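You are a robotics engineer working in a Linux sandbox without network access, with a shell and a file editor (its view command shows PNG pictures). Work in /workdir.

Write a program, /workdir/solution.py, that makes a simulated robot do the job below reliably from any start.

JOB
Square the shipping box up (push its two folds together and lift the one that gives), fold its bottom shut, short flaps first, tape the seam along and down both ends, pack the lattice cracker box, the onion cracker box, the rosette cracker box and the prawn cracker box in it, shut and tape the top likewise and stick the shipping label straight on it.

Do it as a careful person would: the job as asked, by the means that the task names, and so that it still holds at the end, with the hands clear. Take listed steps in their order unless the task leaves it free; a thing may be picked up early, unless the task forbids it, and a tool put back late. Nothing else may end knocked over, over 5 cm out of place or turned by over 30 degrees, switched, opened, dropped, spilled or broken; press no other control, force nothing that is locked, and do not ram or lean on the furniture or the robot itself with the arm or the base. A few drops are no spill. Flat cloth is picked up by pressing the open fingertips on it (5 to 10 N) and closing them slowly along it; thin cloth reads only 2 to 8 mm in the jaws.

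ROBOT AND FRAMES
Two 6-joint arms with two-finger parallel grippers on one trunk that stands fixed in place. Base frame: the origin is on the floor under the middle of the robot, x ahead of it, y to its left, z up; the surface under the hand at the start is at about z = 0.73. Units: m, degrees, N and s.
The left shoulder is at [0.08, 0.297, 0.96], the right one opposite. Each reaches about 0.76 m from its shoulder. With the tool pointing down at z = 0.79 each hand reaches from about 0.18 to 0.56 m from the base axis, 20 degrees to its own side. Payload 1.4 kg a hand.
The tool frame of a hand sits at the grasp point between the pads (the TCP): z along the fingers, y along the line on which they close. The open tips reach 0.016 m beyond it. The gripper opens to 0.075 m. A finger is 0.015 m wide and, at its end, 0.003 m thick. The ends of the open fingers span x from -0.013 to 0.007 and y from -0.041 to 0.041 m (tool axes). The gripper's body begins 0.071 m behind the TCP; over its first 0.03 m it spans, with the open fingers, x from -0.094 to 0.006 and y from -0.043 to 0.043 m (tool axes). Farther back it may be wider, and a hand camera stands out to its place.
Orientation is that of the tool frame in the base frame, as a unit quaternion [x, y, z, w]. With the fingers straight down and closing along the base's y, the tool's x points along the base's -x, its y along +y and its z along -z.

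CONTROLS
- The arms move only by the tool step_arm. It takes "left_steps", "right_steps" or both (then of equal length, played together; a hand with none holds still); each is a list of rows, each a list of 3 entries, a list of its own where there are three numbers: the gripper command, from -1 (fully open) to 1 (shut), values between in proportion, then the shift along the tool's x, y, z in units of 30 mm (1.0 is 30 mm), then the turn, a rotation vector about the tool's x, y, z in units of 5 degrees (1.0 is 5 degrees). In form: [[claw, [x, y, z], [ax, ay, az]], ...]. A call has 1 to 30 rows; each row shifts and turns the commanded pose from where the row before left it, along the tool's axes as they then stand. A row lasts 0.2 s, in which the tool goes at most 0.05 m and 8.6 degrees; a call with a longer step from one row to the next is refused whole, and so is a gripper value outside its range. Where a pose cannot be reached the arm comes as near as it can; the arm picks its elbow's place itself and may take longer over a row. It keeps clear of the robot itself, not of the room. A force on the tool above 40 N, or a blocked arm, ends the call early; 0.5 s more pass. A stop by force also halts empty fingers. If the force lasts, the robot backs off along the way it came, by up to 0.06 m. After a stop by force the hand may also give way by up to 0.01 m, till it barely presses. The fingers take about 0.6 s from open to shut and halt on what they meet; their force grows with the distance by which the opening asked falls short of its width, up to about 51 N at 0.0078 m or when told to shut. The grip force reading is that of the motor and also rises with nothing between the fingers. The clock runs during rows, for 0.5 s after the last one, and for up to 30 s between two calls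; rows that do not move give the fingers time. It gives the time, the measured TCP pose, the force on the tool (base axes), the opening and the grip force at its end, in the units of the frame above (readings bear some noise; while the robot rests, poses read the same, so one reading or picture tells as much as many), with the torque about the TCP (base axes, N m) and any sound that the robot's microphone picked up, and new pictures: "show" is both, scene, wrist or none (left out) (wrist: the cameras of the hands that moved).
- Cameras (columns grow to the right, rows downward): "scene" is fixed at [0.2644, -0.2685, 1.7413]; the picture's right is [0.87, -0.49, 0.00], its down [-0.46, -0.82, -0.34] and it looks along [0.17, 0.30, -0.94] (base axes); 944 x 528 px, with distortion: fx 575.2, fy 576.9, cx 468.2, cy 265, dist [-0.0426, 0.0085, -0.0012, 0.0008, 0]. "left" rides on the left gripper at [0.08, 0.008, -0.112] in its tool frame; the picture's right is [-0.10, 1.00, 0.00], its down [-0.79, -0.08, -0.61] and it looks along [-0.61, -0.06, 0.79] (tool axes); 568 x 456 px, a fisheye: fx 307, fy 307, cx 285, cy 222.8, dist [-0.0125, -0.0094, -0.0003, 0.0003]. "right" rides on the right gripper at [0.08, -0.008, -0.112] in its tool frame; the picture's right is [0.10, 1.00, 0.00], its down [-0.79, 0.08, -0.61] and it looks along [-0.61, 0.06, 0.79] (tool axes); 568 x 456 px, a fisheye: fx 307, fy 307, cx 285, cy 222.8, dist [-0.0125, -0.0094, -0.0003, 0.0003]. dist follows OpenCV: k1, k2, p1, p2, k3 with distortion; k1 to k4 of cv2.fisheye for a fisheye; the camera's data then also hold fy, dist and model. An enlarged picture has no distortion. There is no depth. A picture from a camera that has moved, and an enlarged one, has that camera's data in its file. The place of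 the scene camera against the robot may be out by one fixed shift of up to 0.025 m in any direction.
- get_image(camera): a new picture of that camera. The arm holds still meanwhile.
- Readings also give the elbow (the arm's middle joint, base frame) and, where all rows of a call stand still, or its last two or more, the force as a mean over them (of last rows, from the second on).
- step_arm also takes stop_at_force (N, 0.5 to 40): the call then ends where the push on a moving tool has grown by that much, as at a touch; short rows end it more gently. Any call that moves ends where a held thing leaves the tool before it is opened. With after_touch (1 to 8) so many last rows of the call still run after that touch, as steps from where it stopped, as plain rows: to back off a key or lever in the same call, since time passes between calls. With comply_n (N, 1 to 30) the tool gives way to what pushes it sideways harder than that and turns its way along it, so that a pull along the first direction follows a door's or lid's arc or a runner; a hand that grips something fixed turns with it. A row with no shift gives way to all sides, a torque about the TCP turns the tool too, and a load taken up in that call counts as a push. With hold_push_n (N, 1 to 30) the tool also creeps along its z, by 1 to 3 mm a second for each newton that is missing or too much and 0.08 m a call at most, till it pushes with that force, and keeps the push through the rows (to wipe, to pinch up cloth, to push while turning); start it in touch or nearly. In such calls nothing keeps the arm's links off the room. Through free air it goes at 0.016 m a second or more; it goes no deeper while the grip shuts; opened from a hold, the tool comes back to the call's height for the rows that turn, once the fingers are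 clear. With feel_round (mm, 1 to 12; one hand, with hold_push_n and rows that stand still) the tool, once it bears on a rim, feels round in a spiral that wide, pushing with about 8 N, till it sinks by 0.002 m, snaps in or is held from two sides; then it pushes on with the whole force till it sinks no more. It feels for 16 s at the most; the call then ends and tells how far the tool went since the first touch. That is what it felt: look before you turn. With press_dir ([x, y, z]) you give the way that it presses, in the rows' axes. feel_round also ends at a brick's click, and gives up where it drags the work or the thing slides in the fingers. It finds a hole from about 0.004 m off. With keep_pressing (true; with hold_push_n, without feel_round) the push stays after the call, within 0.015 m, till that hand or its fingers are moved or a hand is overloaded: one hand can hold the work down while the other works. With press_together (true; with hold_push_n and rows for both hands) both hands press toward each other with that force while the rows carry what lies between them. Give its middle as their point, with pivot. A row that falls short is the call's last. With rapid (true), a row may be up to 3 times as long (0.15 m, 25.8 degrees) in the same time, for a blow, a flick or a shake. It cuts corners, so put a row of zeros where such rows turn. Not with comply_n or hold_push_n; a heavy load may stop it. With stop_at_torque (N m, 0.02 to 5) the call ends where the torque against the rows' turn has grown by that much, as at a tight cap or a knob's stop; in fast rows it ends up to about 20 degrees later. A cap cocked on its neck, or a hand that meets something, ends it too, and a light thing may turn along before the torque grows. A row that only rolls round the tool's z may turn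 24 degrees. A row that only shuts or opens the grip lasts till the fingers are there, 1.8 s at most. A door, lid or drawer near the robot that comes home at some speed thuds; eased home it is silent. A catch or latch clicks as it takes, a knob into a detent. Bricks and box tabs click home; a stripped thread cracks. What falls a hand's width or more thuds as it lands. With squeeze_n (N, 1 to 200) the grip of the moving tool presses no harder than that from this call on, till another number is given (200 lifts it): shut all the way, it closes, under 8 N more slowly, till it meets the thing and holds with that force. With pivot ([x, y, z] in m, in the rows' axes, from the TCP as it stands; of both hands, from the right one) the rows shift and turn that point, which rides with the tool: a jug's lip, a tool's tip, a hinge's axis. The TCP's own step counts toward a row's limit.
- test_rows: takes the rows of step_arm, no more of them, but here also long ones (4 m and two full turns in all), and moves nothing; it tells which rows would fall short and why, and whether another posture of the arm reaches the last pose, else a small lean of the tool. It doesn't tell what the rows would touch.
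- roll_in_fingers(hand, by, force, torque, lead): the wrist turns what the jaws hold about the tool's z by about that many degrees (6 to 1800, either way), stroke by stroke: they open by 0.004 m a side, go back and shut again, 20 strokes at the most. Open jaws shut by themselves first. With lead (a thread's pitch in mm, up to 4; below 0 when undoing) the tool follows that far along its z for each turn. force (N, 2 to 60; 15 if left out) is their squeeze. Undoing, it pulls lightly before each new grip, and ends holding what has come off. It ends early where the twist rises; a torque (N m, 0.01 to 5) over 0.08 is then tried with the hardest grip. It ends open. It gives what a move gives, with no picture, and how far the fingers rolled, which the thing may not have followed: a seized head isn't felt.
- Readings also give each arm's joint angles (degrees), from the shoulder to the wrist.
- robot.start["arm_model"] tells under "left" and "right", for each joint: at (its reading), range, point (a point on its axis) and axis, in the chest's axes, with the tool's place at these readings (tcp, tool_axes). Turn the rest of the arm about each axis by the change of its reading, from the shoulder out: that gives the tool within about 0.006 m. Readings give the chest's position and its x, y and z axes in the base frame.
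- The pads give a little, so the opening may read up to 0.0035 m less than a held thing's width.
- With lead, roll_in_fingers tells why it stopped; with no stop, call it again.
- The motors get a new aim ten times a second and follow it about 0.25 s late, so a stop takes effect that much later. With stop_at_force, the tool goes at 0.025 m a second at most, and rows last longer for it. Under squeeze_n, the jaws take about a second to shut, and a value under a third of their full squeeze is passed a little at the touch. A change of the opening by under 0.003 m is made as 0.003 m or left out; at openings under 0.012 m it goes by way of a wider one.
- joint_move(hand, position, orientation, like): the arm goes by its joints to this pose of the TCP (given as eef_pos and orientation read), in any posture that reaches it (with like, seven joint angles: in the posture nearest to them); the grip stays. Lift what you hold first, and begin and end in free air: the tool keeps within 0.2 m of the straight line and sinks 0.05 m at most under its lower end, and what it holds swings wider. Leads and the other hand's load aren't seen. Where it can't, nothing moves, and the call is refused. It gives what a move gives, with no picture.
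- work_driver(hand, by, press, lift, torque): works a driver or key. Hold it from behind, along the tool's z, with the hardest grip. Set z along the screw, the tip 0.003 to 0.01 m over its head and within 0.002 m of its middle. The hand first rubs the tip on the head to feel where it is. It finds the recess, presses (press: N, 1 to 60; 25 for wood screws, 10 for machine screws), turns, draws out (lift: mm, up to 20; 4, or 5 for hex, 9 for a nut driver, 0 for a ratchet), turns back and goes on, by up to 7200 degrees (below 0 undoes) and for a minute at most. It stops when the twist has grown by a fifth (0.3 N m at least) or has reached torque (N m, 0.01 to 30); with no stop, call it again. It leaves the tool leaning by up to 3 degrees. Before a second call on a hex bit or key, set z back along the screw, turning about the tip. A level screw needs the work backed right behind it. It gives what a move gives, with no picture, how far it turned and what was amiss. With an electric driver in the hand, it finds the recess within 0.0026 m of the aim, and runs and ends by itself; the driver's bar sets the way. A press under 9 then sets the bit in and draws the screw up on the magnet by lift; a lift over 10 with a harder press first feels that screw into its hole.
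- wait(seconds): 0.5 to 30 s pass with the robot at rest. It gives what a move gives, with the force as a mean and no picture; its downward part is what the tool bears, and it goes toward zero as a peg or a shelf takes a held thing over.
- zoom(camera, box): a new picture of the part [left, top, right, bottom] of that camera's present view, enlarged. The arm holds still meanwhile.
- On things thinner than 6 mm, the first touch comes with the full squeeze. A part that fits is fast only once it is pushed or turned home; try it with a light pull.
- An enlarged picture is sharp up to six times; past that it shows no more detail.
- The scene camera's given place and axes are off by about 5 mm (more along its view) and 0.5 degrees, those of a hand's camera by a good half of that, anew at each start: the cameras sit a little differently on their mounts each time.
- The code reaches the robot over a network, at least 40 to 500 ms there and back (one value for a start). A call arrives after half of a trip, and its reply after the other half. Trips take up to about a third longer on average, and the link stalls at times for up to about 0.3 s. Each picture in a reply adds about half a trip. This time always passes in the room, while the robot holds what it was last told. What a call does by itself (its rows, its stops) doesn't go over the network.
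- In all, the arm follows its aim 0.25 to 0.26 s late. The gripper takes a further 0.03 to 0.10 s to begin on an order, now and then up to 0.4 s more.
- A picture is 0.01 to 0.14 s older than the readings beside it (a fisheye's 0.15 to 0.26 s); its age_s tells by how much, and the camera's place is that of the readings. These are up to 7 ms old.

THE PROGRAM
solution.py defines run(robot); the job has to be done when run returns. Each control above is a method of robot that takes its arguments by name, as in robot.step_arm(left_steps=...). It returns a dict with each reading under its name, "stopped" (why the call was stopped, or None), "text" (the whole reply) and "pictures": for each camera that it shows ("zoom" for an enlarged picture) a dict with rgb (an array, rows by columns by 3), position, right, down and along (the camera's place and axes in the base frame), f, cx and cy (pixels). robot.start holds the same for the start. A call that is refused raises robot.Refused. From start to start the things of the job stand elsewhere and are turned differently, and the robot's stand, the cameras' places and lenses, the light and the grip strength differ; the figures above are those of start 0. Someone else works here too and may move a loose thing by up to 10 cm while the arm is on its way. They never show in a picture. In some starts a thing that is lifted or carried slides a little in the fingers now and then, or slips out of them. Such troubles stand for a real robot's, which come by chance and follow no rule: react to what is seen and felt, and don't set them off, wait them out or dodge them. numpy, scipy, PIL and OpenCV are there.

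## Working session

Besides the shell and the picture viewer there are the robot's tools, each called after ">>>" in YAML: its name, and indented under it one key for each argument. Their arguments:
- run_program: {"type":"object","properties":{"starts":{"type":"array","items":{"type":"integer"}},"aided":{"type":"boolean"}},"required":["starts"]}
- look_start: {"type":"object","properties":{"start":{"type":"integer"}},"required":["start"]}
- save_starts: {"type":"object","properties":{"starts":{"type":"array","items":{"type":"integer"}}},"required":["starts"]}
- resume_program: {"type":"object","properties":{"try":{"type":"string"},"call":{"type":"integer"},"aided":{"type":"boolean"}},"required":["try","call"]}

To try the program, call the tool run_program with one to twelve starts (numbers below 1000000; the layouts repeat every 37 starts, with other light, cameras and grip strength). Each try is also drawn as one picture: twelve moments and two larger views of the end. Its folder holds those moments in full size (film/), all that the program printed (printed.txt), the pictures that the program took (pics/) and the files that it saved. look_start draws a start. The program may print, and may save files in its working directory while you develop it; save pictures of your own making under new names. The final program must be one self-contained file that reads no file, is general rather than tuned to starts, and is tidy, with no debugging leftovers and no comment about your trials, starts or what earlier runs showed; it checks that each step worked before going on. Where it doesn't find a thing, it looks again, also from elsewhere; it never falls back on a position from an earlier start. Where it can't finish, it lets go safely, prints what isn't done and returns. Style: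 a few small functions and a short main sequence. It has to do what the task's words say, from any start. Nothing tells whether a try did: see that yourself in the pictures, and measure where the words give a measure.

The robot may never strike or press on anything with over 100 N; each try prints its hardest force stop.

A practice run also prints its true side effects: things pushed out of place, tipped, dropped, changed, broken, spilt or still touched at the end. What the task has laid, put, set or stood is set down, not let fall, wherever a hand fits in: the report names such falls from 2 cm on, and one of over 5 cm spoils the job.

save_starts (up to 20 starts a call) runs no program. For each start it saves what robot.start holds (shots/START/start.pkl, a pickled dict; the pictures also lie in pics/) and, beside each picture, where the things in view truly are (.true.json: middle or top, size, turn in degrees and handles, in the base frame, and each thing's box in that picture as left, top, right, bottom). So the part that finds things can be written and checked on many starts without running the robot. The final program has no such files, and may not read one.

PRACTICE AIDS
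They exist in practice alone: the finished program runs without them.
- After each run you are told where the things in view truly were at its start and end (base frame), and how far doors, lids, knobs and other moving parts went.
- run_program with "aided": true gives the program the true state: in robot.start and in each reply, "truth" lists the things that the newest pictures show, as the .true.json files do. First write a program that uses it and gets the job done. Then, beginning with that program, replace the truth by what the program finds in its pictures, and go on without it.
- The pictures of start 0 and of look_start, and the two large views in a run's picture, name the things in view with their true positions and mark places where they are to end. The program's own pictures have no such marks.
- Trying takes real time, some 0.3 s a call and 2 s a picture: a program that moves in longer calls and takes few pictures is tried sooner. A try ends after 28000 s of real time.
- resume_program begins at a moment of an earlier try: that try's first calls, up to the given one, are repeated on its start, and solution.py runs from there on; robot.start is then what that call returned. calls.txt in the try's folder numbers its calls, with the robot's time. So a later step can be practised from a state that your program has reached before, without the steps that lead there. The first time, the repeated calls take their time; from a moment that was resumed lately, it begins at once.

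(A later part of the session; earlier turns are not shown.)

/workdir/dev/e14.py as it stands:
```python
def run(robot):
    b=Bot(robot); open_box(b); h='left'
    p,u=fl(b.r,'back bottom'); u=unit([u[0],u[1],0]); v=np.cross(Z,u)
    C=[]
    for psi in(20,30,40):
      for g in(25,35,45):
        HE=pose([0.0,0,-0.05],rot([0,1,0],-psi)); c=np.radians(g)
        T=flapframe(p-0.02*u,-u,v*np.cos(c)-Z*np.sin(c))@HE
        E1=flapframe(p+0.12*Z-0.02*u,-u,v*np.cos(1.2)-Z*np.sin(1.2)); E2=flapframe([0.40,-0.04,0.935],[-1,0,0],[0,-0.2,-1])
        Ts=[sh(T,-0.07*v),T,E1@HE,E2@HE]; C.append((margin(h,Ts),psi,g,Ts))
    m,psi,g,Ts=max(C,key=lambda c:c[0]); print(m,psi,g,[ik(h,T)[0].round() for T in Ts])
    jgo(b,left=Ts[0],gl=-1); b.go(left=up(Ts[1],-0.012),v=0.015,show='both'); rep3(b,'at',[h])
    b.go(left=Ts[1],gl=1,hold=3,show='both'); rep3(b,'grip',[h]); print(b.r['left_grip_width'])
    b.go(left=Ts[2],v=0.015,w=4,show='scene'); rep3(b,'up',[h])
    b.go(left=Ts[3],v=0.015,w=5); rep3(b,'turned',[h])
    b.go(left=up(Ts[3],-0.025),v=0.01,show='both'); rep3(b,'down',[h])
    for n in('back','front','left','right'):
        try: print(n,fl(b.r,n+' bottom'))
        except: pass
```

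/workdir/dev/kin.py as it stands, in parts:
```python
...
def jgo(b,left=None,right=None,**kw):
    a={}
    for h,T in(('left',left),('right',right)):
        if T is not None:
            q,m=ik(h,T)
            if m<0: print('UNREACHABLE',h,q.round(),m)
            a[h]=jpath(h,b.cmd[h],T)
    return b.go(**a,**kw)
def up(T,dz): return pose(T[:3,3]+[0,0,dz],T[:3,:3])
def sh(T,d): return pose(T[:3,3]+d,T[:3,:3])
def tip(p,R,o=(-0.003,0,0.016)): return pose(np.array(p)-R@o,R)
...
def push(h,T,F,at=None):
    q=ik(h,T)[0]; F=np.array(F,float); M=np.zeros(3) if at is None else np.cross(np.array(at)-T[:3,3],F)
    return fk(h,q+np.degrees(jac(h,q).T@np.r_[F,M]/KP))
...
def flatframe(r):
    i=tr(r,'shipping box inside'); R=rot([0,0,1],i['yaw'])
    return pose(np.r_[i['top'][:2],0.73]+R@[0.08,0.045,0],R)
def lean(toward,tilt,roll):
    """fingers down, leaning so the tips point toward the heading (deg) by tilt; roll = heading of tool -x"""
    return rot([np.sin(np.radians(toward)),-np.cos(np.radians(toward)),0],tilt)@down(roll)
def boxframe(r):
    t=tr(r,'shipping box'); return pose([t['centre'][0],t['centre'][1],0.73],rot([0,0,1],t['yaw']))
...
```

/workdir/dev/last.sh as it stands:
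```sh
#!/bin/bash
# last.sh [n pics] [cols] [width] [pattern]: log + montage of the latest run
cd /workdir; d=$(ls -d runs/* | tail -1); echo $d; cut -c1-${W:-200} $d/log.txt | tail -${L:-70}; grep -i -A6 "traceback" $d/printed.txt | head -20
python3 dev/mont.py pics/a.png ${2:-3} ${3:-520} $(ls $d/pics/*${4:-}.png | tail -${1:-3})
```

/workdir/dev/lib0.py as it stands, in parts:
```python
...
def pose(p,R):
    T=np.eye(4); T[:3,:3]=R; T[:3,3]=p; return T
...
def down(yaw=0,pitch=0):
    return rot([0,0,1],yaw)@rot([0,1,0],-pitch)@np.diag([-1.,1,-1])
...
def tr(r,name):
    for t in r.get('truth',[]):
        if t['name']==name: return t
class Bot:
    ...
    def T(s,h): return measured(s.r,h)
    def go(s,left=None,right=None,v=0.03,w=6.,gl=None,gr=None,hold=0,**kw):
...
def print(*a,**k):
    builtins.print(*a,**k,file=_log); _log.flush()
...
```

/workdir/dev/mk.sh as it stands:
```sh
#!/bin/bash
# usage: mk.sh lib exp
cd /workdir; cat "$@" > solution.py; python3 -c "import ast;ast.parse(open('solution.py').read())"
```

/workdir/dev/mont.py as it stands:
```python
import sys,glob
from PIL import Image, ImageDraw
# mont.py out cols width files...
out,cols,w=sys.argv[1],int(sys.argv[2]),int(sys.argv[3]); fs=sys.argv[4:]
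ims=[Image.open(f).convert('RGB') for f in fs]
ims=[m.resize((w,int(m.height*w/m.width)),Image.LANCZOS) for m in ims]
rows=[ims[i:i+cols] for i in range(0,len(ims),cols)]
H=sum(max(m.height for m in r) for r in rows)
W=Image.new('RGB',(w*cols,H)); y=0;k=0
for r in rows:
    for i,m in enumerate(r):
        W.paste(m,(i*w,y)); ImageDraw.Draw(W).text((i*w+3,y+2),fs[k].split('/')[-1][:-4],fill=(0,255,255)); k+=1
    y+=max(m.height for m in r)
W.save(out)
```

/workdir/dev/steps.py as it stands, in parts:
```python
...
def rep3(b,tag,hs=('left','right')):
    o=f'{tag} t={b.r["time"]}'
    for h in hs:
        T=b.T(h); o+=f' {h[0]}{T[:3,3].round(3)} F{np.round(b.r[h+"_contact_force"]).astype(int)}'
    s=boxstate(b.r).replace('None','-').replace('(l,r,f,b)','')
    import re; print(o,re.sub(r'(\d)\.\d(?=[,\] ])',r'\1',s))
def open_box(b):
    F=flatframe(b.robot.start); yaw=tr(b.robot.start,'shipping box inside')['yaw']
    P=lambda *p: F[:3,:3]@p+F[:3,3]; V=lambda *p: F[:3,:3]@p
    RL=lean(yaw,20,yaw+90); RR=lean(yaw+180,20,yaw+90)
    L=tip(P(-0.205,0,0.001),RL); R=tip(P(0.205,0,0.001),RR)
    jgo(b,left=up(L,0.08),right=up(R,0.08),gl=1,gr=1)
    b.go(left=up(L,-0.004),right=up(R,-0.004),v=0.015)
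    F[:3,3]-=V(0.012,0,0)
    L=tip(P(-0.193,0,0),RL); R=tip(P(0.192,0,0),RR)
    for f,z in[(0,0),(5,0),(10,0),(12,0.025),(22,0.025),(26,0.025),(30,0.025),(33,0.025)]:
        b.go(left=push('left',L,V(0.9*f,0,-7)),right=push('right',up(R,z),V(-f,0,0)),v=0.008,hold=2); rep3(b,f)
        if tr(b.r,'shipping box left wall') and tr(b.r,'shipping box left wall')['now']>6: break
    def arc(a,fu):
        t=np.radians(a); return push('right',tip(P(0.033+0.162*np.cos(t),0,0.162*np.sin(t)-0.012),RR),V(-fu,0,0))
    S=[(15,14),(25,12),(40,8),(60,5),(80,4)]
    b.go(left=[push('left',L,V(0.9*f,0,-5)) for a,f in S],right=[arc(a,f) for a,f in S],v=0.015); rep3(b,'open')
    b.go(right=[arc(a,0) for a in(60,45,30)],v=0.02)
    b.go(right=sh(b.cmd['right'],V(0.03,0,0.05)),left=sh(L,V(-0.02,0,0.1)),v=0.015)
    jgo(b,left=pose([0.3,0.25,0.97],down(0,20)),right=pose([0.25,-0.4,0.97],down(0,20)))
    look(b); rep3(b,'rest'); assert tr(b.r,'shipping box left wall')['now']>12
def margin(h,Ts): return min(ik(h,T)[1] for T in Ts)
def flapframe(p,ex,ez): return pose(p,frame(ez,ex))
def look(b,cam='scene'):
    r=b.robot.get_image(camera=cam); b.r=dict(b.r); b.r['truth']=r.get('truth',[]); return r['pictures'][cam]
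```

>>> run_program:
  starts: [0,4]
  aided: true

```text
start 0: the program ran to its end; ended at 32 s after 22 calls; force stops 0; side effects: none; picture: runs/023_start0/film.png
truly, at the start (base frame, m): shipping box middle [0.4, -0.038, 0.732], turned -90.0 degrees; lattice cracker box middle [0.329, 0.128, 0.749], turned 60.0 degrees; shipping box inside top [0.355, -0.038, 0.813], turned -90.0 degrees; onion cracker box middle [0.285, 0.36, 0.749], turned -170.0 degrees; rosette cracker box middle [0.394, 0.35, 0.749], turned -1.0 degrees; prawn cracker box middle [0.42, 0.261, 0.749], turned 22.0 degrees; shipping label middle [0.525, 0.212, 0.805], turned -90.0 degrees; shipping box left bottom flap middle [0.313, -0.008, 0.738], turned to 0.0 degrees (shut 90.0, open 0.0); shipping box front bottom flap middle [0.309, -0.038, 0.732], turned to 0.0 degrees (shut 90.0, open 0.0); shipping box left wall middle [0.4, -0.008, 0.738], turned to 2.0 degrees (shut 90.0, open 0.0); shipping box back bottom flap middle [0.309, -0.198, 0.741], turned to 0.0 degrees (shut 90.0, open 0.0); shipping box left top flap middle [0.487, -0.008, 0.738], turned to 0.0 degrees (shut 90.0, open 0.0); shipping box back wall middle [0.4, -0.198, 0.741], turned to 178.0 degrees (shut 90.0, open 0.0); shipping box front top flap middle [0.491, -0.038, 0.732], turned to 0.0 degrees (shut 90.0, open 0.0); shipping box back top flap middle [0.491, -0.198, 0.741], turned to 0.0 degrees (shut 90.0, open 0.0); label feeder middle [0.551, 0.212, 0.767], turned -90.0 degrees
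truly, at the end (base frame, m): shipping box middle [0.401, -0.062, 0.732], turned -90.0 degrees; lattice cracker box middle [0.329, 0.128, 0.749], turned 60.0 degrees; shipping box inside top [0.356, -0.062, 0.813], turned -90.0 degrees; onion cracker box middle [0.285, 0.36, 0.749], turned -170.0 degrees; rosette cracker box middle [0.394, 0.35, 0.749], turned -1.0 degrees; prawn cracker box middle [0.42, 0.261, 0.749], turned 22.0 degrees; shipping label middle [0.525, 0.212, 0.805], turned -90.0 degrees; shipping box left wall middle [0.401, -0.032, 0.738], turned to 2.0 degrees (shut 90.0, open 0.0); shipping box back wall middle [0.4, -0.222, 0.741], turned to 178.0 degrees (shut 90.0, open 0.0); shipping box left bottom flap middle [0.313, -0.032, 0.738], turned to 0.0 degrees (shut 90.0, open 0.0); shipping box back bottom flap middle [0.309, -0.222, 0.741], turned to 0.0 degrees (shut 90.0, open 0.0); shipping box front bottom flap middle [0.309, -0.062, 0.732], turned to 0.0 degrees (shut 90.0, open 0.0); shipping box left top flap middle [0.488, -0.033, 0.738], turned to 0.0 degrees (shut 90.0, open 0.0); shipping box front top flap middle [0.492, -0.063, 0.732], turned to 0.0 degrees (shut 90.0, open 0.0); shipping box back top flap middle [0.491, -0.223, 0.741], turned to 0.0 degrees (shut 90.0, open 0.0); red tape gun middle [0.421, -0.431, 0.759], turned -1.0 degrees
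truly, parts that move: shipping box left bottom flap turns from 90 (shut) to 0 (open) degrees: 0 at the start, 0 to 0 on the way, 0 at the end; shipping box front bottom flap turns from 90 (shut) to 0 (open) degrees: 0 at the start, 0 to 0 on the way, 0 at the end; shipping box left wall turns from 90 (shut) to 0 (open) degrees: 2 at the start, 2 to 2 on the way, 2 at the end; shipping box back bottom flap turns from 90 (shut) to 0 (open) degrees: 0 at the start, 0 to 0 on the way, 0 at the end; shipping box left top flap turns from 90 (shut) to 0 (open) degrees: 0 at the start, 0 to 0 on the way, 0 at the end; shipping box back wall turns from 90 (shut) to 0 (open) degrees: 178 at the start, 178 to 178 on the way, 178 at the end; shipping box front top flap turns from 90 (shut) to 0 (open) degrees: 0 at the start, 0 to 0 on the way, 0 at the end; shipping box back top flap turns from 90 (shut) to 0 (open) degrees: 0 at the start, 0 to 0 on the way, 0 at the end

start 4: the program ran to its end; ended at 31 s after 22 calls; force stops 0; side effects: order carton is still touched; order carton right is still touched; order carton back is still touched; order carton left is still touched; picture: runs/023_start4/film.png
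truly, at the start (base frame, m): shipping box middle [0.415, -0.058, 0.732], turned -75.0 degrees; lattice cracker box middle [0.433, 0.164, 0.749], turned -99.0 degrees; shipping box inside top [0.372, -0.07, 0.813], turned -75.0 degrees; onion cracker box middle [0.453, 0.389, 0.749], turned -52.0 degrees; rosette cracker box middle [0.537, 0.143, 0.749], turned -73.0 degrees; prawn cracker box middle [0.607, 0.312, 0.749], turned -49.0 degrees; shipping label middle [0.648, 0.145, 0.805], turned -66.0 degrees; shipping box left bottom flap middle [0.323, -0.052, 0.738], turned to 0.0 degrees (shut 90.0, open 0.0); shipping box front bottom flap middle [0.327, -0.083, 0.732], turned to 0.0 degrees (shut 90.0, open 0.0); shipping box left wall middle [0.407, -0.029, 0.738], turned to 2.0 degrees (shut 90.0, open 0.0); shipping box back bottom flap middle [0.369, -0.237, 0.741], turned to 0.0 degrees (shut 90.0, open 0.0); shipping box left top flap middle [0.491, -0.006, 0.738], turned to 0.0 degrees (shut 90.0, open 0.0); shipping box front top flap middle [0.503, -0.034, 0.732], turned to 0.0 degrees (shut 90.0, open 0.0); shipping box back wall middle [0.457, -0.212, 0.741], turned to 178.0 degrees (shut 90.0, open 0.0); label feeder middle [0.672, 0.156, 0.767], turned -66.0 degrees; shipping box back top flap middle [0.546, -0.188, 0.741], turned to 0.0 degrees (shut 90.0, open 0.0)
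truly, at the end (base frame, m): shipping box middle [0.412, -0.042, 0.734], turned -78.0 degrees; lattice cracker box middle [0.433, 0.165, 0.749], turned -99.0 degrees; shipping box inside top [0.371, -0.05, 0.817], turned -78.0 degrees; onion cracker box middle [0.453, 0.389, 0.749], turned -52.0 degrees; rosette cracker box middle [0.537, 0.143, 0.749], turned -73.0 degrees; prawn cracker box middle [0.607, 0.312, 0.749], turned -49.0 degrees; shipping label middle [0.648, 0.145, 0.805], turned -66.0 degrees; shipping box left wall middle [0.406, -0.012, 0.74], turned to 2.0 degrees (shut 90.0, open 0.0); shipping box back wall middle [0.446, -0.198, 0.744], turned to 178.0 degrees (shut 90.0, open 0.0); shipping box left bottom flap middle [0.32, -0.031, 0.743], turned to 0.0 degrees (shut 90.0, open 0.0); shipping box left top flap middle [0.491, 0.006, 0.738], turned to -1.6 degrees (shut 90.0, open 0.0); shipping box back bottom flap middle [0.357, -0.217, 0.747], turned to 0.0 degrees (shut 90.0, open 0.0); shipping box back top flap middle [0.535, -0.179, 0.741], turned to -1.1 degrees (shut 90.0, open 0.0); shipping box front bottom flap middle [0.323, -0.061, 0.737], turned to 0.0 degrees (shut 90.0, open 0.0); shipping box front top flap middle [0.501, -0.023, 0.732], turned to 2.0 degrees (shut 90.0, open 0.0); red tape gun middle [0.622, -0.384, 0.759], turned 30.0 degrees
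truly, parts that move: shipping box left bottom flap turns from 90 (shut) to 0 (open) degrees: 0 at the start, 0 to 0 on the way, 0 at the end; shipping box front bottom flap turns from 90 (shut) to 0 (open) degrees: 0 at the start, 0 to 0 on the way, 0 at the end; shipping box left wall turns from 90 (shut) to 0 (open) degrees: 2 at the start, 2 to 2 on the way, 2 at the end; shipping box back bottom flap turns from 90 (shut) to 0 (open) degrees: 0 at the start, 0 to 0 on the way, 0 at the end; shipping box left top flap turns from 90 (shut) to 0 (open) degrees: 0 at the start, -1.6 to 0 on the way, -1.6 at the end; shipping box front top flap turns from 90 (shut) to 0 (open) degrees: 0 at the start, 0 to 2 on the way, 2 at the end; shipping box back wall turns from 90 (shut) to 0 (open) degrees: 178 at the start, 178 to 178 on the way, 178 at the end; shipping box back top flap turns from 90 (shut) to 0 (open) degrees: 0 at the start, -1.1 to 0 on the way, -1.1 at the end
```

```bash
cd /workdir; cat runs/023_start0/log.txt | awk 'NR<8||NR>15'; echo; cat runs/023_start4/log.txt| awk 'NR<8||NR>15'; cat lay.py | head -12; python3 - <<'EOF'
import json,glob
f=glob.glob('/workdir/shots/0/pics/*scene*.true.json')[0]
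d=json.load(open(f)); d=d if isinstance(d,list) else d.get('things',d)
for t in d:
    if 'wall' in t['name'] or 'bottom flap' in t['name']: print({k:v for k,v in t.items() if k!='box'})
EOF
```

```text
f0 l12 lean 12 L29 z 0.755 F [-0. -0.  4.] wall 2.0 tilt 1
f6 l12 lean 15 L30 z 0.756 F [ 0. -1.  4.] wall 2.0 tilt 1
f12 l12 lean 22 L34 z 0.768 F [ 1.  2. -0.] wall 2.0 tilt 0
f16 l12 lean 26 L37 z 0.775 F [-0.  1. -1.] wall 2.0 tilt 0
f16 l6 lean 22 L37 z 0.775 F [ 1.  1. -1.] wall 2.0 tilt 0
f16 l0 lean 16 L37 z 0.773 F [ 0.  1. -1.] wall 2.0 tilt 0
f16 l-6 lean 10 L37 z 0.770 F [ 0.  1. -0.] wall 2.0 tilt 0
f33 l-6 lean 25 L49 z 0.794 F [ 1.  0. -0.] wall 2.0 tilt 0
f33 l0 lean 30 L49 z 0.804 F [ 1. -1. -0.] wall 2.0 tilt 0
f33 l6 lean 36 L49 z 0.807 F [-1. -2.  0.] wall 2.0 tilt 0
f33 l12 lean 41 L49 z 0.810 F [-0. -1.  1.] wall 2.0 tilt 0

f0 l12 lean 9 L29 z 0.750 F [5. 1. 5.] wall 2.0 tilt 0
f6 l12 lean 14 L30 z 0.752 F [ 3. -1.  2.] wall 2.0 tilt 0
f12 l12 lean 14 L30 z 0.755 F [ 9.  1. -0.] wall 2.0 tilt 1
f16 l12 lean 15 L30 z 0.756 F [14.  1.  0.] wall 2.0 tilt 1
f16 l6 lean 10 L30 z 0.755 F [15.  1. -1.] wall 2.0 tilt 1
f16 l0 lean 4 L30 z 0.756 F [14.  1. -1.] wall 2.0 tilt 1
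f16 l-6 lean -2 L30 z 0.757 F [15.  0. -0.] wall 2.0 tilt 2
f33 l-6 lean -1 L31 z 0.760 F [30. -5.  1.] wall 2.0 tilt 2
f33 l0 lean 2 L31 z 0.762 F [28. -4.  2.] wall 2.0 tilt 2
f33 l6 lean 7 L31 z 0.761 F [27. -3.  1.] wall 2.0 tilt 2
f33 l12 lean 13 L31 z 0.760 F [26. -4. -1.] wall 2.0 tilt 2
import json,glob,pickle,numpy as np
def truth(s):
    th={}
    for c in ['scene','left','right']:
        for t in json.load(open(f'shots/{s}/pics/000_{c}.true.json'))['things']:
            th.setdefault(t['name'],t)
    return th
if __name__=='__main__':
  for s in range(37):
    th=truth(s)
    d=pickle.load(open(f'shots/{s}/start.pkl','rb'))
    i=th['shipping box inside']; yaw=np.radians(i['yaw'])
{'name': 'shipping box left bottom flap', 'centre': [0.313, -0.008, 0.738], 'handles': [[0.28, -0.033, 0.739]], 'moves': 'turns', 'axis': [0.0, -1.0, 0.03], 'pivot': [0.353, -0.008, 0.738], 'now': 0.0, 'shut_open': [90.0, 0.0]}
{'name': 'shipping box front bottom flap', 'centre': [0.309, -0.038, 0.732], 'handles': [[0.276, -0.002, 0.732]], 'moves': 'turns', 'axis': [0.0, 1.0, 0.0], 'pivot': [0.349, -0.038, 0.732], 'now': 0.0, 'shut_open': [90.0, 0.0]}
{'name': 'shipping box left wall', 'centre': [0.4, -0.008, 0.738], 'moves': 'turns', 'axis': [-1.0, 0.0, 0.0], 'pivot': [0.4, -0.088, 0.739], 'now': 2.0, 'shut_open': [90.0, 0.0]}
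{'name': 'shipping box back bottom flap', 'centre': [0.309, -0.198, 0.741], 'handles': [[0.276, -0.233, 0.741]], 'moves': 'turns', 'axis': [0.0, -1.0, 0.0], 'pivot': [0.349, -0.198, 0.741], 'now': 0.0, 'shut_open': [90.0, 0.0]}
{'name': 'shipping box back wall', 'centre': [0.4, -0.198, 0.741], 'moves': 'turns', 'axis': [-1.0, 0.0, 0.0], 'pivot': [0.4, -0.308, 0.739], 'now': 178.0, 'shut_open': [90.0, 0.0]}
```

```bash
cd /workdir
cat > dev/e17.py <<'EOF'
def wall(b):
    for n in('left wall','right wall'):
        t=tr(b.r,'shipping box '+n)
        if t: return t['now']
    t=tr(b.r,'shipping box back wall'); return 180-t['now']
def run(robot):
    b=Bot(robot); first=True; F0=boxframe(robot.start)
    LS=[('c',38),('c',20),('o',35),('o',15),('c',50),('c',0)]
    RS=[('o',22,0),('o',35,0),('o',-8,0),('c',38,0.005),('c',0,0)]
    for lk,ll in LS:
      for rk,rl,rz in RS:
        t=tr(b.r,'shipping box'); yaw=t['yaw']; F=boxframe(b.r); F[:3,3]+=F[:3,0]*0.08
        P=lambda *p: F[:3,:3]@p+F[:3,3]; V=lambda *p: F[:3,:3]@p
        RL,ol=(lean(yaw,ll,yaw+90),(-0.003,0,0.016)) if lk=='c' else (lean(yaw,ll,yaw+180),(0.006,0,0.016))
        RR,o=(lean(yaw+180,rl,yaw+90),(-0.003,0,0.016)) if rk=='c' else (lean(yaw+180,rl,yaw),(0.006,0,0.016))
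        L=tip(P(-0.22,0,0.001),RL,ol); R=tip(P(0.22,0,0.001),RR,o)
        try:
            jgo(b,left=up(L,0.05),right=up(R,0.05),gl=1 if lk=='c' else -1,gr=1 if rk=='c' else -1,w=8)
            b.go(left=up(L,-0.008),right=up(R,-0.008),v=0.015); zl,zr=[b.T(h)[2,3]-T[2,3] for h,T in(('left',L),('right',R))]
            L=tip(P(-0.193,0,zl),RL,ol); R=tip(P(0.192,0,zr+rz),RR,o)
            b.go(left=L,right=R,v=0.01); s=''
            for f,z in[(5,0),(10,0),(12,0.025),(16,0.025),(20,0.025),(24,0.025),(28,0.025),(32,0.025)]:
                b.go(left=push('left',L,V(f,0,-3)),right=push('right',up(R,z),V(-f,0,0)),v=0.008)
                fr=(F[:3,:3].T@b.r['right_contact_force'])[0]
                if wall(b)>4 or b.r['stopped'] or (f>=12 and fr<4): break
            print(lk,ll,rk,rl,'z0 %.0f %.0f'%(zl*1000,zr*1000),'f',f,'F %.0f'%fr,'lift %.0f'%((b.T('right')[2,3]-R[2,3]+rz)*1000),'tilt',tr(b.r,'shipping box')['tilt'],'wall',wall(b),'OPEN' if wall(b)>4 else '')
            b.go(left=L,right=up(R,0.003),v=0.02)
            b.go(left=sh(L,V(-0.02,0,0.05)),right=sh(R,V(0.02,0,0.05)),v=0.02)
            if wall(b)>2.5: print('   rest',wall(b))
        except AssertionError as e: print(lk,ll,rk,rl,e)
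EOF
dev/mk.sh dev/lib0.py dev/kin.py dev/gun.py dev/steps.py dev/e17.py
```

```text
(no output)
```

>>> run_program:
  starts: [25]
  aided: true

```text
start 25: the program ran to its end; ended at 429 s after 239 calls; force stops 4, the hardest at 40 N; side effects: none; picture: runs/024_start25/film.png
truly, at the start (base frame, m): shipping box middle [0.487, -0.078, 0.732], turned -96.0 degrees; lattice cracker box middle [0.438, 0.198, 0.749], turned -59.0 degrees; shipping box inside top [0.443, -0.074, 0.813], turned -96.0 degrees; onion cracker box middle [0.428, 0.38, 0.749], turned -116.0 degrees; rosette cracker box middle [0.608, 0.143, 0.749], turned 148.0 degrees; prawn cracker box middle [0.547, 0.274, 0.749], turned -74.0 degrees; shipping label middle [0.665, 0.283, 0.805], turned -54.0 degrees; shipping box left bottom flap middle [0.403, -0.04, 0.738], turned to 0.0 degrees (shut 90.0, open 0.0); shipping box front bottom flap middle [0.396, -0.069, 0.732], turned to 0.0 degrees (shut 90.0, open 0.0); shipping box back bottom flap middle [0.381, -0.229, 0.741], turned to 0.0 degrees (shut 90.0, open 0.0); shipping box left wall middle [0.49, -0.048, 0.738], turned to 2.0 degrees (shut 90.0, open 0.0); shipping box back wall middle [0.472, -0.238, 0.741], turned to 178.0 degrees (shut 90.0, open 0.0); label feeder middle [0.686, 0.298, 0.767], turned -54.0 degrees; shipping box left top flap middle [0.577, -0.057, 0.738], turned to 0.0 degrees (shut 90.0, open 0.0); shipping box front top flap middle [0.578, -0.087, 0.732], turned to 0.0 degrees (shut 90.0, open 0.0); shipping box back top flap middle [0.562, -0.247, 0.741], turned to 0.0 degrees (shut 90.0, open 0.0)
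truly, at the end (base frame, m): shipping box middle [0.422, 0.162, 0.732], turned -91.0 degrees; lattice cracker box middle [0.411, 0.337, 0.749], turned -99.0 degrees; shipping box inside top [0.377, 0.162, 0.813], turned -91.0 degrees; onion cracker box middle [0.407, 0.452, 0.749], turned -138.0 degrees; rosette cracker box middle [0.596, 0.26, 0.749], turned 96.0 degrees; prawn cracker box middle [0.533, 0.365, 0.749], turned -55.0 degrees; shipping label middle [0.665, 0.283, 0.805], turned -54.0 degrees; shipping box right wall middle [0.419, -0.029, 0.735], turned to 2.0 degrees (shut 90.0, open 0.0); shipping box left wall middle [0.422, 0.192, 0.738], turned to 2.0 degrees (shut 90.0, open 0.0); shipping box back wall middle [0.419, 0.002, 0.741], turned to 178.0 degrees (shut 90.0, open 0.0); shipping box right bottom flap middle [0.332, -0.027, 0.734], turned to -0.2 degrees (shut 90.0, open 0.0); shipping box left bottom flap middle [0.335, 0.193, 0.738], turned to 0.2 degrees (shut 90.0, open 0.0); shipping box left top flap middle [0.51, 0.19, 0.738], turned to 0.2 degrees (shut 90.0, open 0.0); shipping box back bottom flap middle [0.328, 0.003, 0.741], turned to 0.5 degrees (shut 90.0, open 0.0); shipping box back top flap middle [0.511, 0.0, 0.741], turned to 0.4 degrees (shut 90.0, open 0.0); shipping box front bottom flap middle [0.33, 0.163, 0.732], turned to -0.0 degrees (shut 90.0, open 0.0)
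truly, parts that move: shipping box left bottom flap turns from 90 (shut) to 0 (open) degrees: 0 at the start, 0 to 0.2 on the way, 0.2 at the end; shipping box front bottom flap turns from 90 (shut) to 0 (open) degrees: 0 at the start, -0.1 to 0.1 on the way, -0 at the end; shipping box back bottom flap turns from 90 (shut) to 0 (open) degrees: 0 at the start, 0 to 0.5 on the way, 0.5 at the end; shipping box left wall turns from 90 (shut) to 0 (open) degrees: 2 at the start, 2 to 10.7 on the way, 2 at the end; shipping box back wall turns from 90 (shut) to 0 (open) degrees: 178 at the start, 169.3 to 178 on the way, 178 at the end; shipping box left top flap turns from 90 (shut) to 0 (open) degrees: 0 at the start, -0.2 to 0.2 on the way, 0.2 at the end; shipping box front top flap turns from 90 (shut) to 0 (open) degrees: 0 at the start, 0 to 0.5 on the way, 0.1 at the end; shipping box back top flap turns from 90 (shut) to 0 (open) degrees: 0 at the start, 0 to 0.5 on the way, 0.4 at the end
```

```bash
cd /workdir; cat runs/024_start25/log.txt | grep -v clamp | cut -c1-150
```

```text
c 38 o 22 z0 4 4 f 12 F -0 lift 32 tilt 0 wall 2.0 
STOPPED stopped in row 4 (right hand): the force on the tool passed its limit at 40 N (the readings are from after the stop); the commanded pose is no
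c 38 o 35 z0 5 7 f 12 F 1 lift 32 tilt 1 wall 2.0 
c 38 o -8 z0 6 -0 f 32 F 27 lift 26 tilt 3 wall 2.0 
UNREACHABLE right [-31.  81.  24.  96.  58. -36.] -7.735488728678192
c 38 c 38 z0 6 2 f 16 F 13 lift 27 tilt 0 wall 8.5 OPEN
c 38 c 0 z0 6 0 f 24 F 21 lift 25 tilt 0 wall 10.7 OPEN
c 20 o 22 z0 4 6 f 16 F 12 lift 23 tilt 0 wall 8.5 OPEN
UNREACHABLE right [-37.  89.  14. 101.  63.  46.] -31.5964371495803
c 20 o 35 ('unreachable', 'right', array([-37.,  92.,  14.,  98.,  64.,  47.]), np.float64(-20.68667441767332))
STOPPED stopped in row 4 (left hand): the arm was blocked (hand on something outside); the commanded pose is now the measured one
c 20 o -8 z0 4 0 f 24 F 0 lift 23 tilt 0 wall 2.0 
UNREACHABLE right [-32.  87.  14. 102.  59. -39.] -39.41859618998441
c 20 c 38 ('unreachable', 'right', array([-32.,  88.,  14.,  99.,  61., -32.]), np.float64(-24.50976854002512))
STOPPED stopped in row 4 (left hand): the arm was blocked (hand on something outside); the commanded pose is now the measured one
c 20 c 0 z0 5 -0 f 24 F 0 lift 26 tilt 0 wall 2.0 
UNREACHABLE left [ 25.  52.  87.  24.  59. 119.] -1.2373780316793415
STOPPED stopped in row 4 (left hand): the force on the tool passed its limit at 40 N (the readings are from after the stop); the commanded pose is now
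o 35 o 22 z0 17 9 f 12 F 3 lift 38 tilt 0 wall 2.0 
UNREACHABLE right [-40.  89.  14. 100.  63.  47.] -17.16666478225125
o 35 o 35 ('unreachable', 'right', array([-40.,  89.,  14., 100.,  63.,  47.]), np.float64(-17.16666478225125))
o 35 o -8 z0 16 6 f 16 F -2 lift 31 tilt 0 wall 2.0 
o 35 c 38 z0 14 3 f 12 F 1 lift 47 tilt 0 wall 2.0 
o 35 c 0 z0 14 3 f 28 F 1 lift 45 tilt 0 wall 2.0 
o 15 o 22 z0 13 4 f 12 F 1 lift 39 tilt 0 wall 2.0 
STOPPED stopped in row 4 (right hand): the force on the tool passed its limit at 40 N (the readings are from after the stop); the commanded pose is no
o 15 o 35 z0 20 6 f 12 F 1 lift 36 tilt 0 wall 2.0 
o 15 o -8 z0 23 -2 f 12 F 1 lift 31 tilt 0 wall 2.0 
o 15 c 38 z0 38 -1 f 12 F 1 lift 38 tilt 6 wall 2.0 
o 15 c 0 z0 37 -0 f 16 F 1 lift 28 tilt 4 wall 2.0 
c 50 o 22 z0 33 2 f 12 F -0 lift 42 tilt 0 wall 2.0 
STOPPED stopped in row 5 (right hand): the force on the tool passed its limit at 40 N (the readings are from after the stop); the commanded pose is no
c 50 o 35 z0 33 4 f 12 F 0 lift 40 tilt 0 wall 2.0 
c 50 o -8 z0 33 -2 f 12 F 3 lift 29 tilt 4 wall 2.0 
STOPPED stopped in row 3 (left hand): the arm was blocked; the commanded pose is now the measured one
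c 50 c 38 z0 59 35 f 12 F -0 lift 51 tilt 0 wall 2.0 
STOPPED stopped in row 2 (left hand): the arm was blocked; the commanded pose is now the measured one
c 50 c 0 z0 68 49 f 12 F 1 lift 35 tilt 0 wall 2.0 
c 0 o 22 z0 33 6 f 12 F 0 lift 52 tilt 0 wall 2.0 
c 0 o 35 z0 32 5 f 12 F -0 lift 52 tilt 0 wall 2.0 
UNREACHABLE right [ 27.  39.  95.  51.  97. 119.] -1.3474578724944877
c 0 o -8 z0 32 7 f 12 F -1 lift 48 tilt 0 wall 2.0 
c 0 c 38 z0 32 3 f 12 F -0 lift 52 tilt 0 wall 2.0 
c 0 c 0 z0 32 6 f 12 F -1 lift 38 tilt 0 wall 2.0 
```

```bash
cd /workdir
python3 - <<'EOF'
import re
s=open('/workdir/dev/steps.py').read()
a=s.index('def open_box'); e=s.index('def margin')
new='''def wall(b):
    for n in('left wall','right wall'):
        t=tr(b.r,'shipping box '+n)
        if t: return t['now']
    t=tr(b.r,'shipping box back wall'); return 180-t['now']
def open_box(b):
    F=flatframe(b.robot.start); yaw=tr(b.robot.start,'shipping box inside')['yaw']
    P=lambda *p: F[:3,:3]@p+F[:3,3]; V=lambda *p: F[:3,:3]@p; u=V(1,0,0)
    RL=lean(yaw,28,yaw+90); RR=lean(yaw+180,30,yaw+90)
    L=tip(P(-0.212,0,0),RL); R=tip(P(0.22,0,0),RR)
    jgo(b,left=up(L,0.06),right=up(R,0.06),gl=1,gr=1)
    b.go(left=up(L,-0.014),right=up(R,-0.014),v=0.015)
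    L[:3,3]=b.T('left')[:3,3]; z0=b.T('right')[2,3]; R[2,3]=z0
    pin=lambda f: push('left',L,V(0.9*f,0,-6))
    b.go(left=[pin(0),pin(3)],right=[up(R,0.008),sh(R,V(-0.075,0,0.006))],v=0.012)
    R[:2,3]=b.T('right')[:2,3]; bias=b.T('right')[2,3]-z0-0.006
    for hover in(0.006,0.0035,0.0085,0.001,0.005,0.0075):
        for k in range(4):
            C=up(R,hover-bias); b.go(left=[pin(0),pin(3)],right=[sh(C,0.016*u),push('right',C,-4*u)],v=0.012)
            e=b.T('right')[2,3]-z0-hover; bias+=e
            if abs(e)<0.001: break
        R[:2,3]=b.T('right')[:2,3]
        S=[(10,0),(12,0.025),(26,0.03),(24,0.07)]
        b.go(left=[pin(f) for f,z in S],right=[push('right',up(R,z+hover),-f*u) for f,z in S],v=0.008)
        d=(R[:3,3]-b.T('right')[:3,3])@u; print('hover',hover,k,'e %.4f'%e,'in %.3f'%d,'wall',wall(b),b.r['right_contact_force'])
        if d>0.025: break
        b.go(left=[pin(12),pin(3)],right=[push('right',up(R,hover),-12*u),up(R,hover)],v=0.015)
    def arc(a):
        t=np.radians(a); return sh(R,V(0.162*(np.cos(t)-1),0,0.162*np.sin(t)))
    b.go(left=[pin(4)]*2,right=[push('right',arc(a),-4*u) for a in(55,75)],v=0.015); rep3(b,'open')
    b.go(right=[arc(a) for a in(60,45,28)],v=0.02)
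    b.go(right=sh(b.cmd['right'],V(0.03,0,0.05)),left=sh(L,V(-0.02,0,0.1)),v=0.015)
    jgo(b,left=pose([0.3,0.25,0.97],down(0,20)),right=pose([0.25,-0.4,0.97],down(0,20)))
    look(b); rep3(b,'rest'); assert wall(b)>12
'''
open('/workdir/dev/steps.py','w').write(s[:a]+new+s[e:])
EOF
dev/mk.sh dev/lib0.py dev/kin.py dev/gun.py dev/steps.py dev/e14.py
```

```text
(no output)
```

>>> run_program:
  starts: [0]
  aided: true

```text
start 0: the program crashed; ended at 29 s after 13 calls; force stops 0; side effects: none; picture: runs/025_start0/film.png
truly, at the start (base frame, m): shipping box middle [0.4, -0.038, 0.732], turned -90.0 degrees; lattice cracker box middle [0.329, 0.128, 0.749], turned 60.0 degrees; shipping box inside top [0.355, -0.038, 0.813], turned -90.0 degrees; onion cracker box middle [0.285, 0.36, 0.749], turned -170.0 degrees; rosette cracker box middle [0.394, 0.35, 0.749], turned -1.0 degrees; prawn cracker box middle [0.42, 0.261, 0.749], turned 22.0 degrees; shipping label middle [0.525, 0.212, 0.805], turned -90.0 degrees; shipping box left bottom flap middle [0.313, -0.008, 0.738], turned to 0.0 degrees (shut 90.0, open 0.0); shipping box front bottom flap middle [0.309, -0.038, 0.732], turned to 0.0 degrees (shut 90.0, open 0.0); shipping box left wall middle [0.4, -0.008, 0.738], turned to 2.0 degrees (shut 90.0, open 0.0); shipping box back bottom flap middle [0.309, -0.198, 0.741], turned to 0.0 degrees (shut 90.0, open 0.0); shipping box left top flap middle [0.487, -0.008, 0.738], turned to 0.0 degrees (shut 90.0, open 0.0); shipping box back wall middle [0.4, -0.198, 0.741], turned to 178.0 degrees (shut 90.0, open 0.0); shipping box front top flap middle [0.491, -0.038, 0.732], turned to 0.0 degrees (shut 90.0, open 0.0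); shipping box back top flap middle [0.491, -0.198, 0.741], turned to 0.0 degrees (shut 90.0, open 0.0); label feeder middle [0.551, 0.212, 0.767], turned -90.0 degrees
truly, at the end (base frame, m): shipping box middle [0.4, -0.038, 0.732], turned -90.0 degrees; lattice cracker box middle [0.329, 0.128, 0.749], turned 60.0 degrees; shipping box inside top [0.355, -0.038, 0.813], turned -90.0 degrees; onion cracker box middle [0.285, 0.36, 0.749], turned -170.0 degrees; rosette cracker box middle [0.394, 0.35, 0.749], turned -1.0 degrees; prawn cracker box middle [0.42, 0.261, 0.749], turned 22.0 degrees; shipping label middle [0.525, 0.212, 0.805], turned -90.0 degrees; red tape gun middle [0.419, -0.436, 0.759], turned 9.0 degrees; shipping box right bottom flap middle [0.313, -0.228, 0.735], turned to -0.0 degrees (shut 90.0, open 0.0); shipping box back bottom flap middle [0.309, -0.198, 0.741], turned to 0.0 degrees (shut 90.0, open 0.0); label feeder middle [0.551, 0.212, 0.767], turned -90.0 degrees; shipping box right wall middle [0.4, -0.228, 0.735], turned to 2.0 degrees (shut 90.0, open 0.0); shipping box left bottom flap middle [0.313, -0.008, 0.738], turned to 0.0 degrees (shut 90.0, open 0.0); shipping box back wall middle [0.4, -0.198, 0.741], turned to 178.0 degrees (shut 90.0, open 0.0); shipping box left wall middle [0.4, -0.008, 0.738], turned to 2.0 degrees (shut 90.0, open 0.0); shipping box front bottom flap middle [0.309, -0.038, 0.732], turned to 0.0 degrees (shut 90.0, open 0.0)
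truly, parts that move: shipping box left bottom flap turns from 90 (shut) to 0 (open) degrees: 0 at the start, 0 to 0 on the way, 0 at the end; shipping box front bottom flap turns from 90 (shut) to 0 (open) degrees: 0 at the start, 0 to 0 on the way, 0 at the end; shipping box left wall turns from 90 (shut) to 0 (open) degrees: 2 at the start, 2 to 2 on the way, 2 at the end; shipping box back bottom flap turns from 90 (shut) to 0 (open) degrees: 0 at the start, 0 to 0 on the way, 0 at the end; shipping box left top flap turns from 90 (shut) to 0 (open) degrees: 0 at the start, 0 to 0 on the way, 0 at the end; shipping box back wall turns from 90 (shut) to 0 (open) degrees: 178 at the start, 178 to 178 on the way, 178 at the end; shipping box front top flap turns from 90 (shut) to 0 (open) degrees: 0 at the start, 0 to 0 on the way, 0 at the end; shipping box back top flap turns from 90 (shut) to 0 (open) degrees: 0 at the start, 0 to 0 on the way, 0 at the end
Traceback (most recent call last):
  File "solution.py", line 264, in run
    b=Bot(robot); open_box(b); h='left'
                  ~~~~~~~~^^^
  File "solution.py", line 257, in open_box
    look(b); rep3(b,'rest'); assert wall(b)>12
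                                    ^^^^^^^^^^
AssertionError
```

```bash
cd /workdir; W=230 dev/last.sh 4 2 640 scene
```

```text
runs/025_start0
hover 0.006 2 e -0.0004 in 0.081 wall 2.0 [2.6, -0.3, -0.8]
open t=21.9 l[0.402 0.093 0.754] F[-1 -1  1] r[ 0.386 -0.13   0.916] F[ 0  1 -1] box [0, -0.038, 0.732] yaw -90 tilt 0 wall 2 bot [0, -, 0, 0] top [0, -, 0, 0]
rest t=29.1 l[0.304 0.247 0.971] F[ 1 -1  1] r[ 0.254 -0.4    0.974] F[1 0 1] box [0, -0.038, 0.732] yaw -90 tilt 0 wall 2 bot [0, -, 0, 0] top [0, -, -, 0]
Traceback (most recent call last):
  File "solution.py", line 264, in run
    b=Bot(robot); open_box(b); h='left'
```

```bash
cd /workdir; ls runs/025_start0/film; python3 - <<'EOF'
from PIL import Image
import glob
f=sorted(glob.glob('/workdir/runs/025_start0/film/*'))
ims=[Image.open(x) for x in f[2:6]]
print(ims[0].size)
W,H=ims[0].size; k=640/W
M=Image.new('RGB',(1280,int(H*k)*2))
for i,im in enumerate(ims): M.paste(im.resize((640,int(H*k))),((i%2)*640,(i//2)*int(H*k)))
M.save('/workdir/pics/a.png')
EOF
```

```text
00_0s.png
01_0s.png
02_0s.png
03_6s.png
04_12s.png
05_12s.png
06_19s.png
07_19s.png
08_24s.png
09_29s.png
10_29s.png
11_29s.png
(640, 400)
```

View /workdir/pics/a.png

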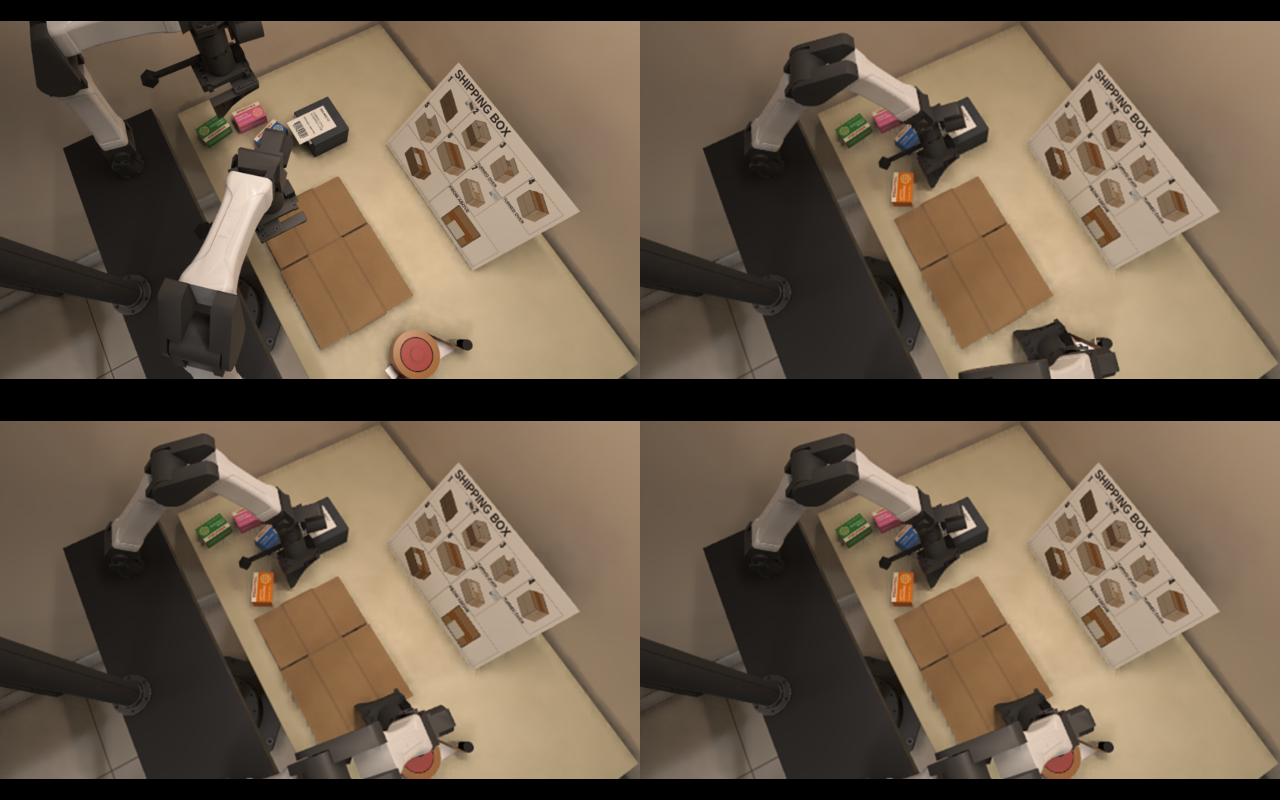

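```bash
cd /workdir; sed -i 's/RL=lean(yaw,28,yaw+90); RR=lean(yaw+180,30,yaw+90)/RL=lean(yaw,18,yaw+90); RR=lean(yaw+180,14,yaw+90)/; s/for hover in(0.006,0.0035,0.0085,0.001,0.005,0.0075)/print("z0",L[2,3],z0)\n    for hover in(0.007,0.005,0.009,0.003,0.006,0.008)/' dev/steps.py; dev/mk.sh dev/lib0.py dev/kin.py dev/gun.py dev/steps.py dev/e14.py
```

```text
(no output)
```

>>> run_program:
  starts: [0]
  aided: true

```text
start 0: the program ran to its end; ended at 49 s after 20 calls; force stops 0; side effects: none; picture: runs/026_start0/film.png
truly, at the start (base frame, m): shipping box middle [0.4, -0.038, 0.732], turned -90.0 degrees; lattice cracker box middle [0.329, 0.128, 0.749], turned 60.0 degrees; shipping box inside top [0.355, -0.038, 0.813], turned -90.0 degrees; onion cracker box middle [0.285, 0.36, 0.749], turned -170.0 degrees; rosette cracker box middle [0.394, 0.35, 0.749], turned -1.0 degrees; prawn cracker box middle [0.42, 0.261, 0.749], turned 22.0 degrees; shipping label middle [0.525, 0.212, 0.805], turned -90.0 degrees; shipping box left bottom flap middle [0.313, -0.008, 0.738], turned to 0.0 degrees (shut 90.0, open 0.0); shipping box front bottom flap middle [0.309, -0.038, 0.732], turned to 0.0 degrees (shut 90.0, open 0.0); shipping box left wall middle [0.4, -0.008, 0.738], turned to 2.0 degrees (shut 90.0, open 0.0); shipping box back bottom flap middle [0.309, -0.198, 0.741], turned to 0.0 degrees (shut 90.0, open 0.0); shipping box left top flap middle [0.487, -0.008, 0.738], turned to 0.0 degrees (shut 90.0, open 0.0); shipping box back wall middle [0.4, -0.198, 0.741], turned to 178.0 degrees (shut 90.0, open 0.0); shipping box front top flap middle [0.491, -0.038, 0.732], turned to 0.0 degrees (shut 90.0, open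 0.0); shipping box back top flap middle [0.491, -0.198, 0.741], turned to 0.0 degrees (shut 90.0, open 0.0); label feeder middle [0.551, 0.212, 0.767], turned -90.0 degrees
truly, at the end (base frame, m): shipping box middle [0.4, -0.017, 0.732], turned -89.0 degrees; lattice cracker box middle [0.328, 0.144, 0.749], turned 58.0 degrees; shipping box inside top [0.355, -0.018, 0.813], turned -89.0 degrees; onion cracker box middle [0.285, 0.36, 0.749], turned -170.0 degrees; rosette cracker box middle [0.394, 0.35, 0.749], turned -1.0 degrees; prawn cracker box middle [0.42, 0.261, 0.749], turned 22.0 degrees; shipping label middle [0.525, 0.212, 0.805], turned -90.0 degrees; shipping box left wall middle [0.399, 0.018, 0.762], turned to 19.1 degrees (shut 90.0, open 0.0); shipping box back wall middle [0.403, -0.168, 0.788], turned to 160.9 degrees (shut 90.0, open 0.0); shipping box left bottom flap middle [0.312, 0.016, 0.762], turned to 0.0 degrees (shut 90.0, open 0.0); shipping box left top flap middle [0.487, 0.019, 0.762], turned to 0.0 degrees (shut 90.0, open 0.0); shipping box back bottom flap middle [0.312, -0.17, 0.788], turned to 0.2 degrees (shut 90.0, open 0.0); shipping box back top flap middle [0.494, -0.167, 0.788], turned to 0.0 degrees (shut 90.0, open 0.0); shipping box front bottom flap middle [0.309, -0.019, 0.732], turned to 0.0 degrees (shut 90.0, open 0.0); shipping box front top flap middle [0.491, -0.016, 0.732], turned to 0.2 degrees (shut 90.0, open 0.0); shipping box right wall middle [0.404, -0.204, 0.758], turned to 19.1 degrees (shut 90.0, open 0.0)
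truly, parts that move: shipping box left bottom flap turns from 90 (shut) to 0 (open) degrees: 0 at the start, 0 to 0 on the way, 0 at the end; shipping box front bottom flap turns from 90 (shut) to 0 (open) degrees: 0 at the start, 0 to 0 on the way, 0 at the end; shipping box left wall turns from 90 (shut) to 0 (open) degrees: 2 at the start, 2 to 79.1 on the way, 19.1 at the end; shipping box back bottom flap turns from 90 (shut) to 0 (open) degrees: 0 at the start, 0 to 0.2 on the way, 0.2 at the end; shipping box left top flap turns from 90 (shut) to 0 (open) degrees: 0 at the start, 0 to 0 on the way, 0 at the end; shipping box back wall turns from 90 (shut) to 0 (open) degrees: 178 at the start, 100.9 to 178 on the way, 160.9 at the end; shipping box front top flap turns from 90 (shut) to 0 (open) degrees: 0 at the start, 0 to 0.2 on the way, 0.2 at the end; shipping box back top flap turns from 90 (shut) to 0 (open) degrees: 0 at the start, 0 to 0 on the way, 0 at the end
```

```bash
cd /workdir; sed -i 's/(\\d)\\.\\d(?=\[,\\\] \])/(?<![\\d.]\\.)(\\d)\\.\\d(?=[,\\] ])(?<!0\\.\\d)/' dev/steps.py; W=230 dev/last.sh 4 2 640 scene
```

```text
runs/026_start0
z0 0.7444 0.7455
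hover 0.007 3 e 0.0009 in 0.027 wall 33.2 [0.6, -17.6, 7.0]
open t=23.7 l[0.403 0.098 0.745] F[0 2 6] r[ 0.395 -0.167  0.904] F[-1 -2  2] box [0.398, -0.019, 0.733] yaw -90 tilt 1 wall 79 bot [0, -, 0, 0] top [0, -, 0, 0]
rest t=31.1 l[0.303 0.245 0.97 ] F[ 2 -1  1] r[ 0.253 -0.401  0.97 ] F[0 0 0] box [0, -0.017, 0.732] yaw -89 tilt 0 wall 23 bot [0, -0, -, 0] top [0, -, -, -]
50.32690253049108 40 45 [array([ 79.,  33., 121., -27., 115., -40.]), array([ 69.,  35., 117., -28., 107., -46.]), array([ 60.,  24.,  88.,  24.,  86., -35.]), array([ 48.,  19.,  88.,  38., 112.,  45.])]
STOPPED stopped in row 24 (left hand): the arm was blocked (arm near the robot's body); the commanded pose is now the measured one
at t=38.5 l[ 0.315 -0.142  0.83 ] F[-1  2  1] box [0, -0.017, 0.732] yaw -89 tilt 0 wall 19 bot [0, -0, 0, 0] top [-, -0, 0, 0]
grip t=40.2 l[ 0.316 -0.141  0.828] F[ 0  0 -1] box [0, -0.017, 0.732] yaw -89 tilt 0 wall 19 bot [0, -0, 0, 0] top [-, -0, 0, 0]
0.0
up t=42.8 l[ 0.334 -0.143  0.962] F[-2  2 -1] box [0, -0.017, 0.732] yaw -89 tilt 0 wall 19 bot [0, -0, 0, 0] top [-, -0, -, 0]
turned t=47.6 l[ 0.397 -0.029  0.984] F[-1  2 -2] box [0, -0.017, 0.732] yaw -89 tilt 0 wall 19 bot [0, -, 0, 0] top [0, -, 0, 0]
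down t=48.9 l[ 0.399 -0.03   0.97 ] F[0 0 1] box [0, -0.017, 0.732] yaw -89 tilt 0 wall 19 bot [0, -0, 0, 0] top [0, -, 0, 0]
back (array([ 0.352, -0.169,  0.788]), array([ 0.02  , -0.9998,  0.    ]))
front (array([ 0.349, -0.018,  0.732]), array([-0.02  ,  0.9998,  0.    ]))
left (array([0.353, 0.017, 0.762]), array([ 0.0199, -0.9444,  0.3281]))
right (array([ 0.357, -0.204,  0.758]), array([-0.0199,  0.9444, -0.3281]))
```

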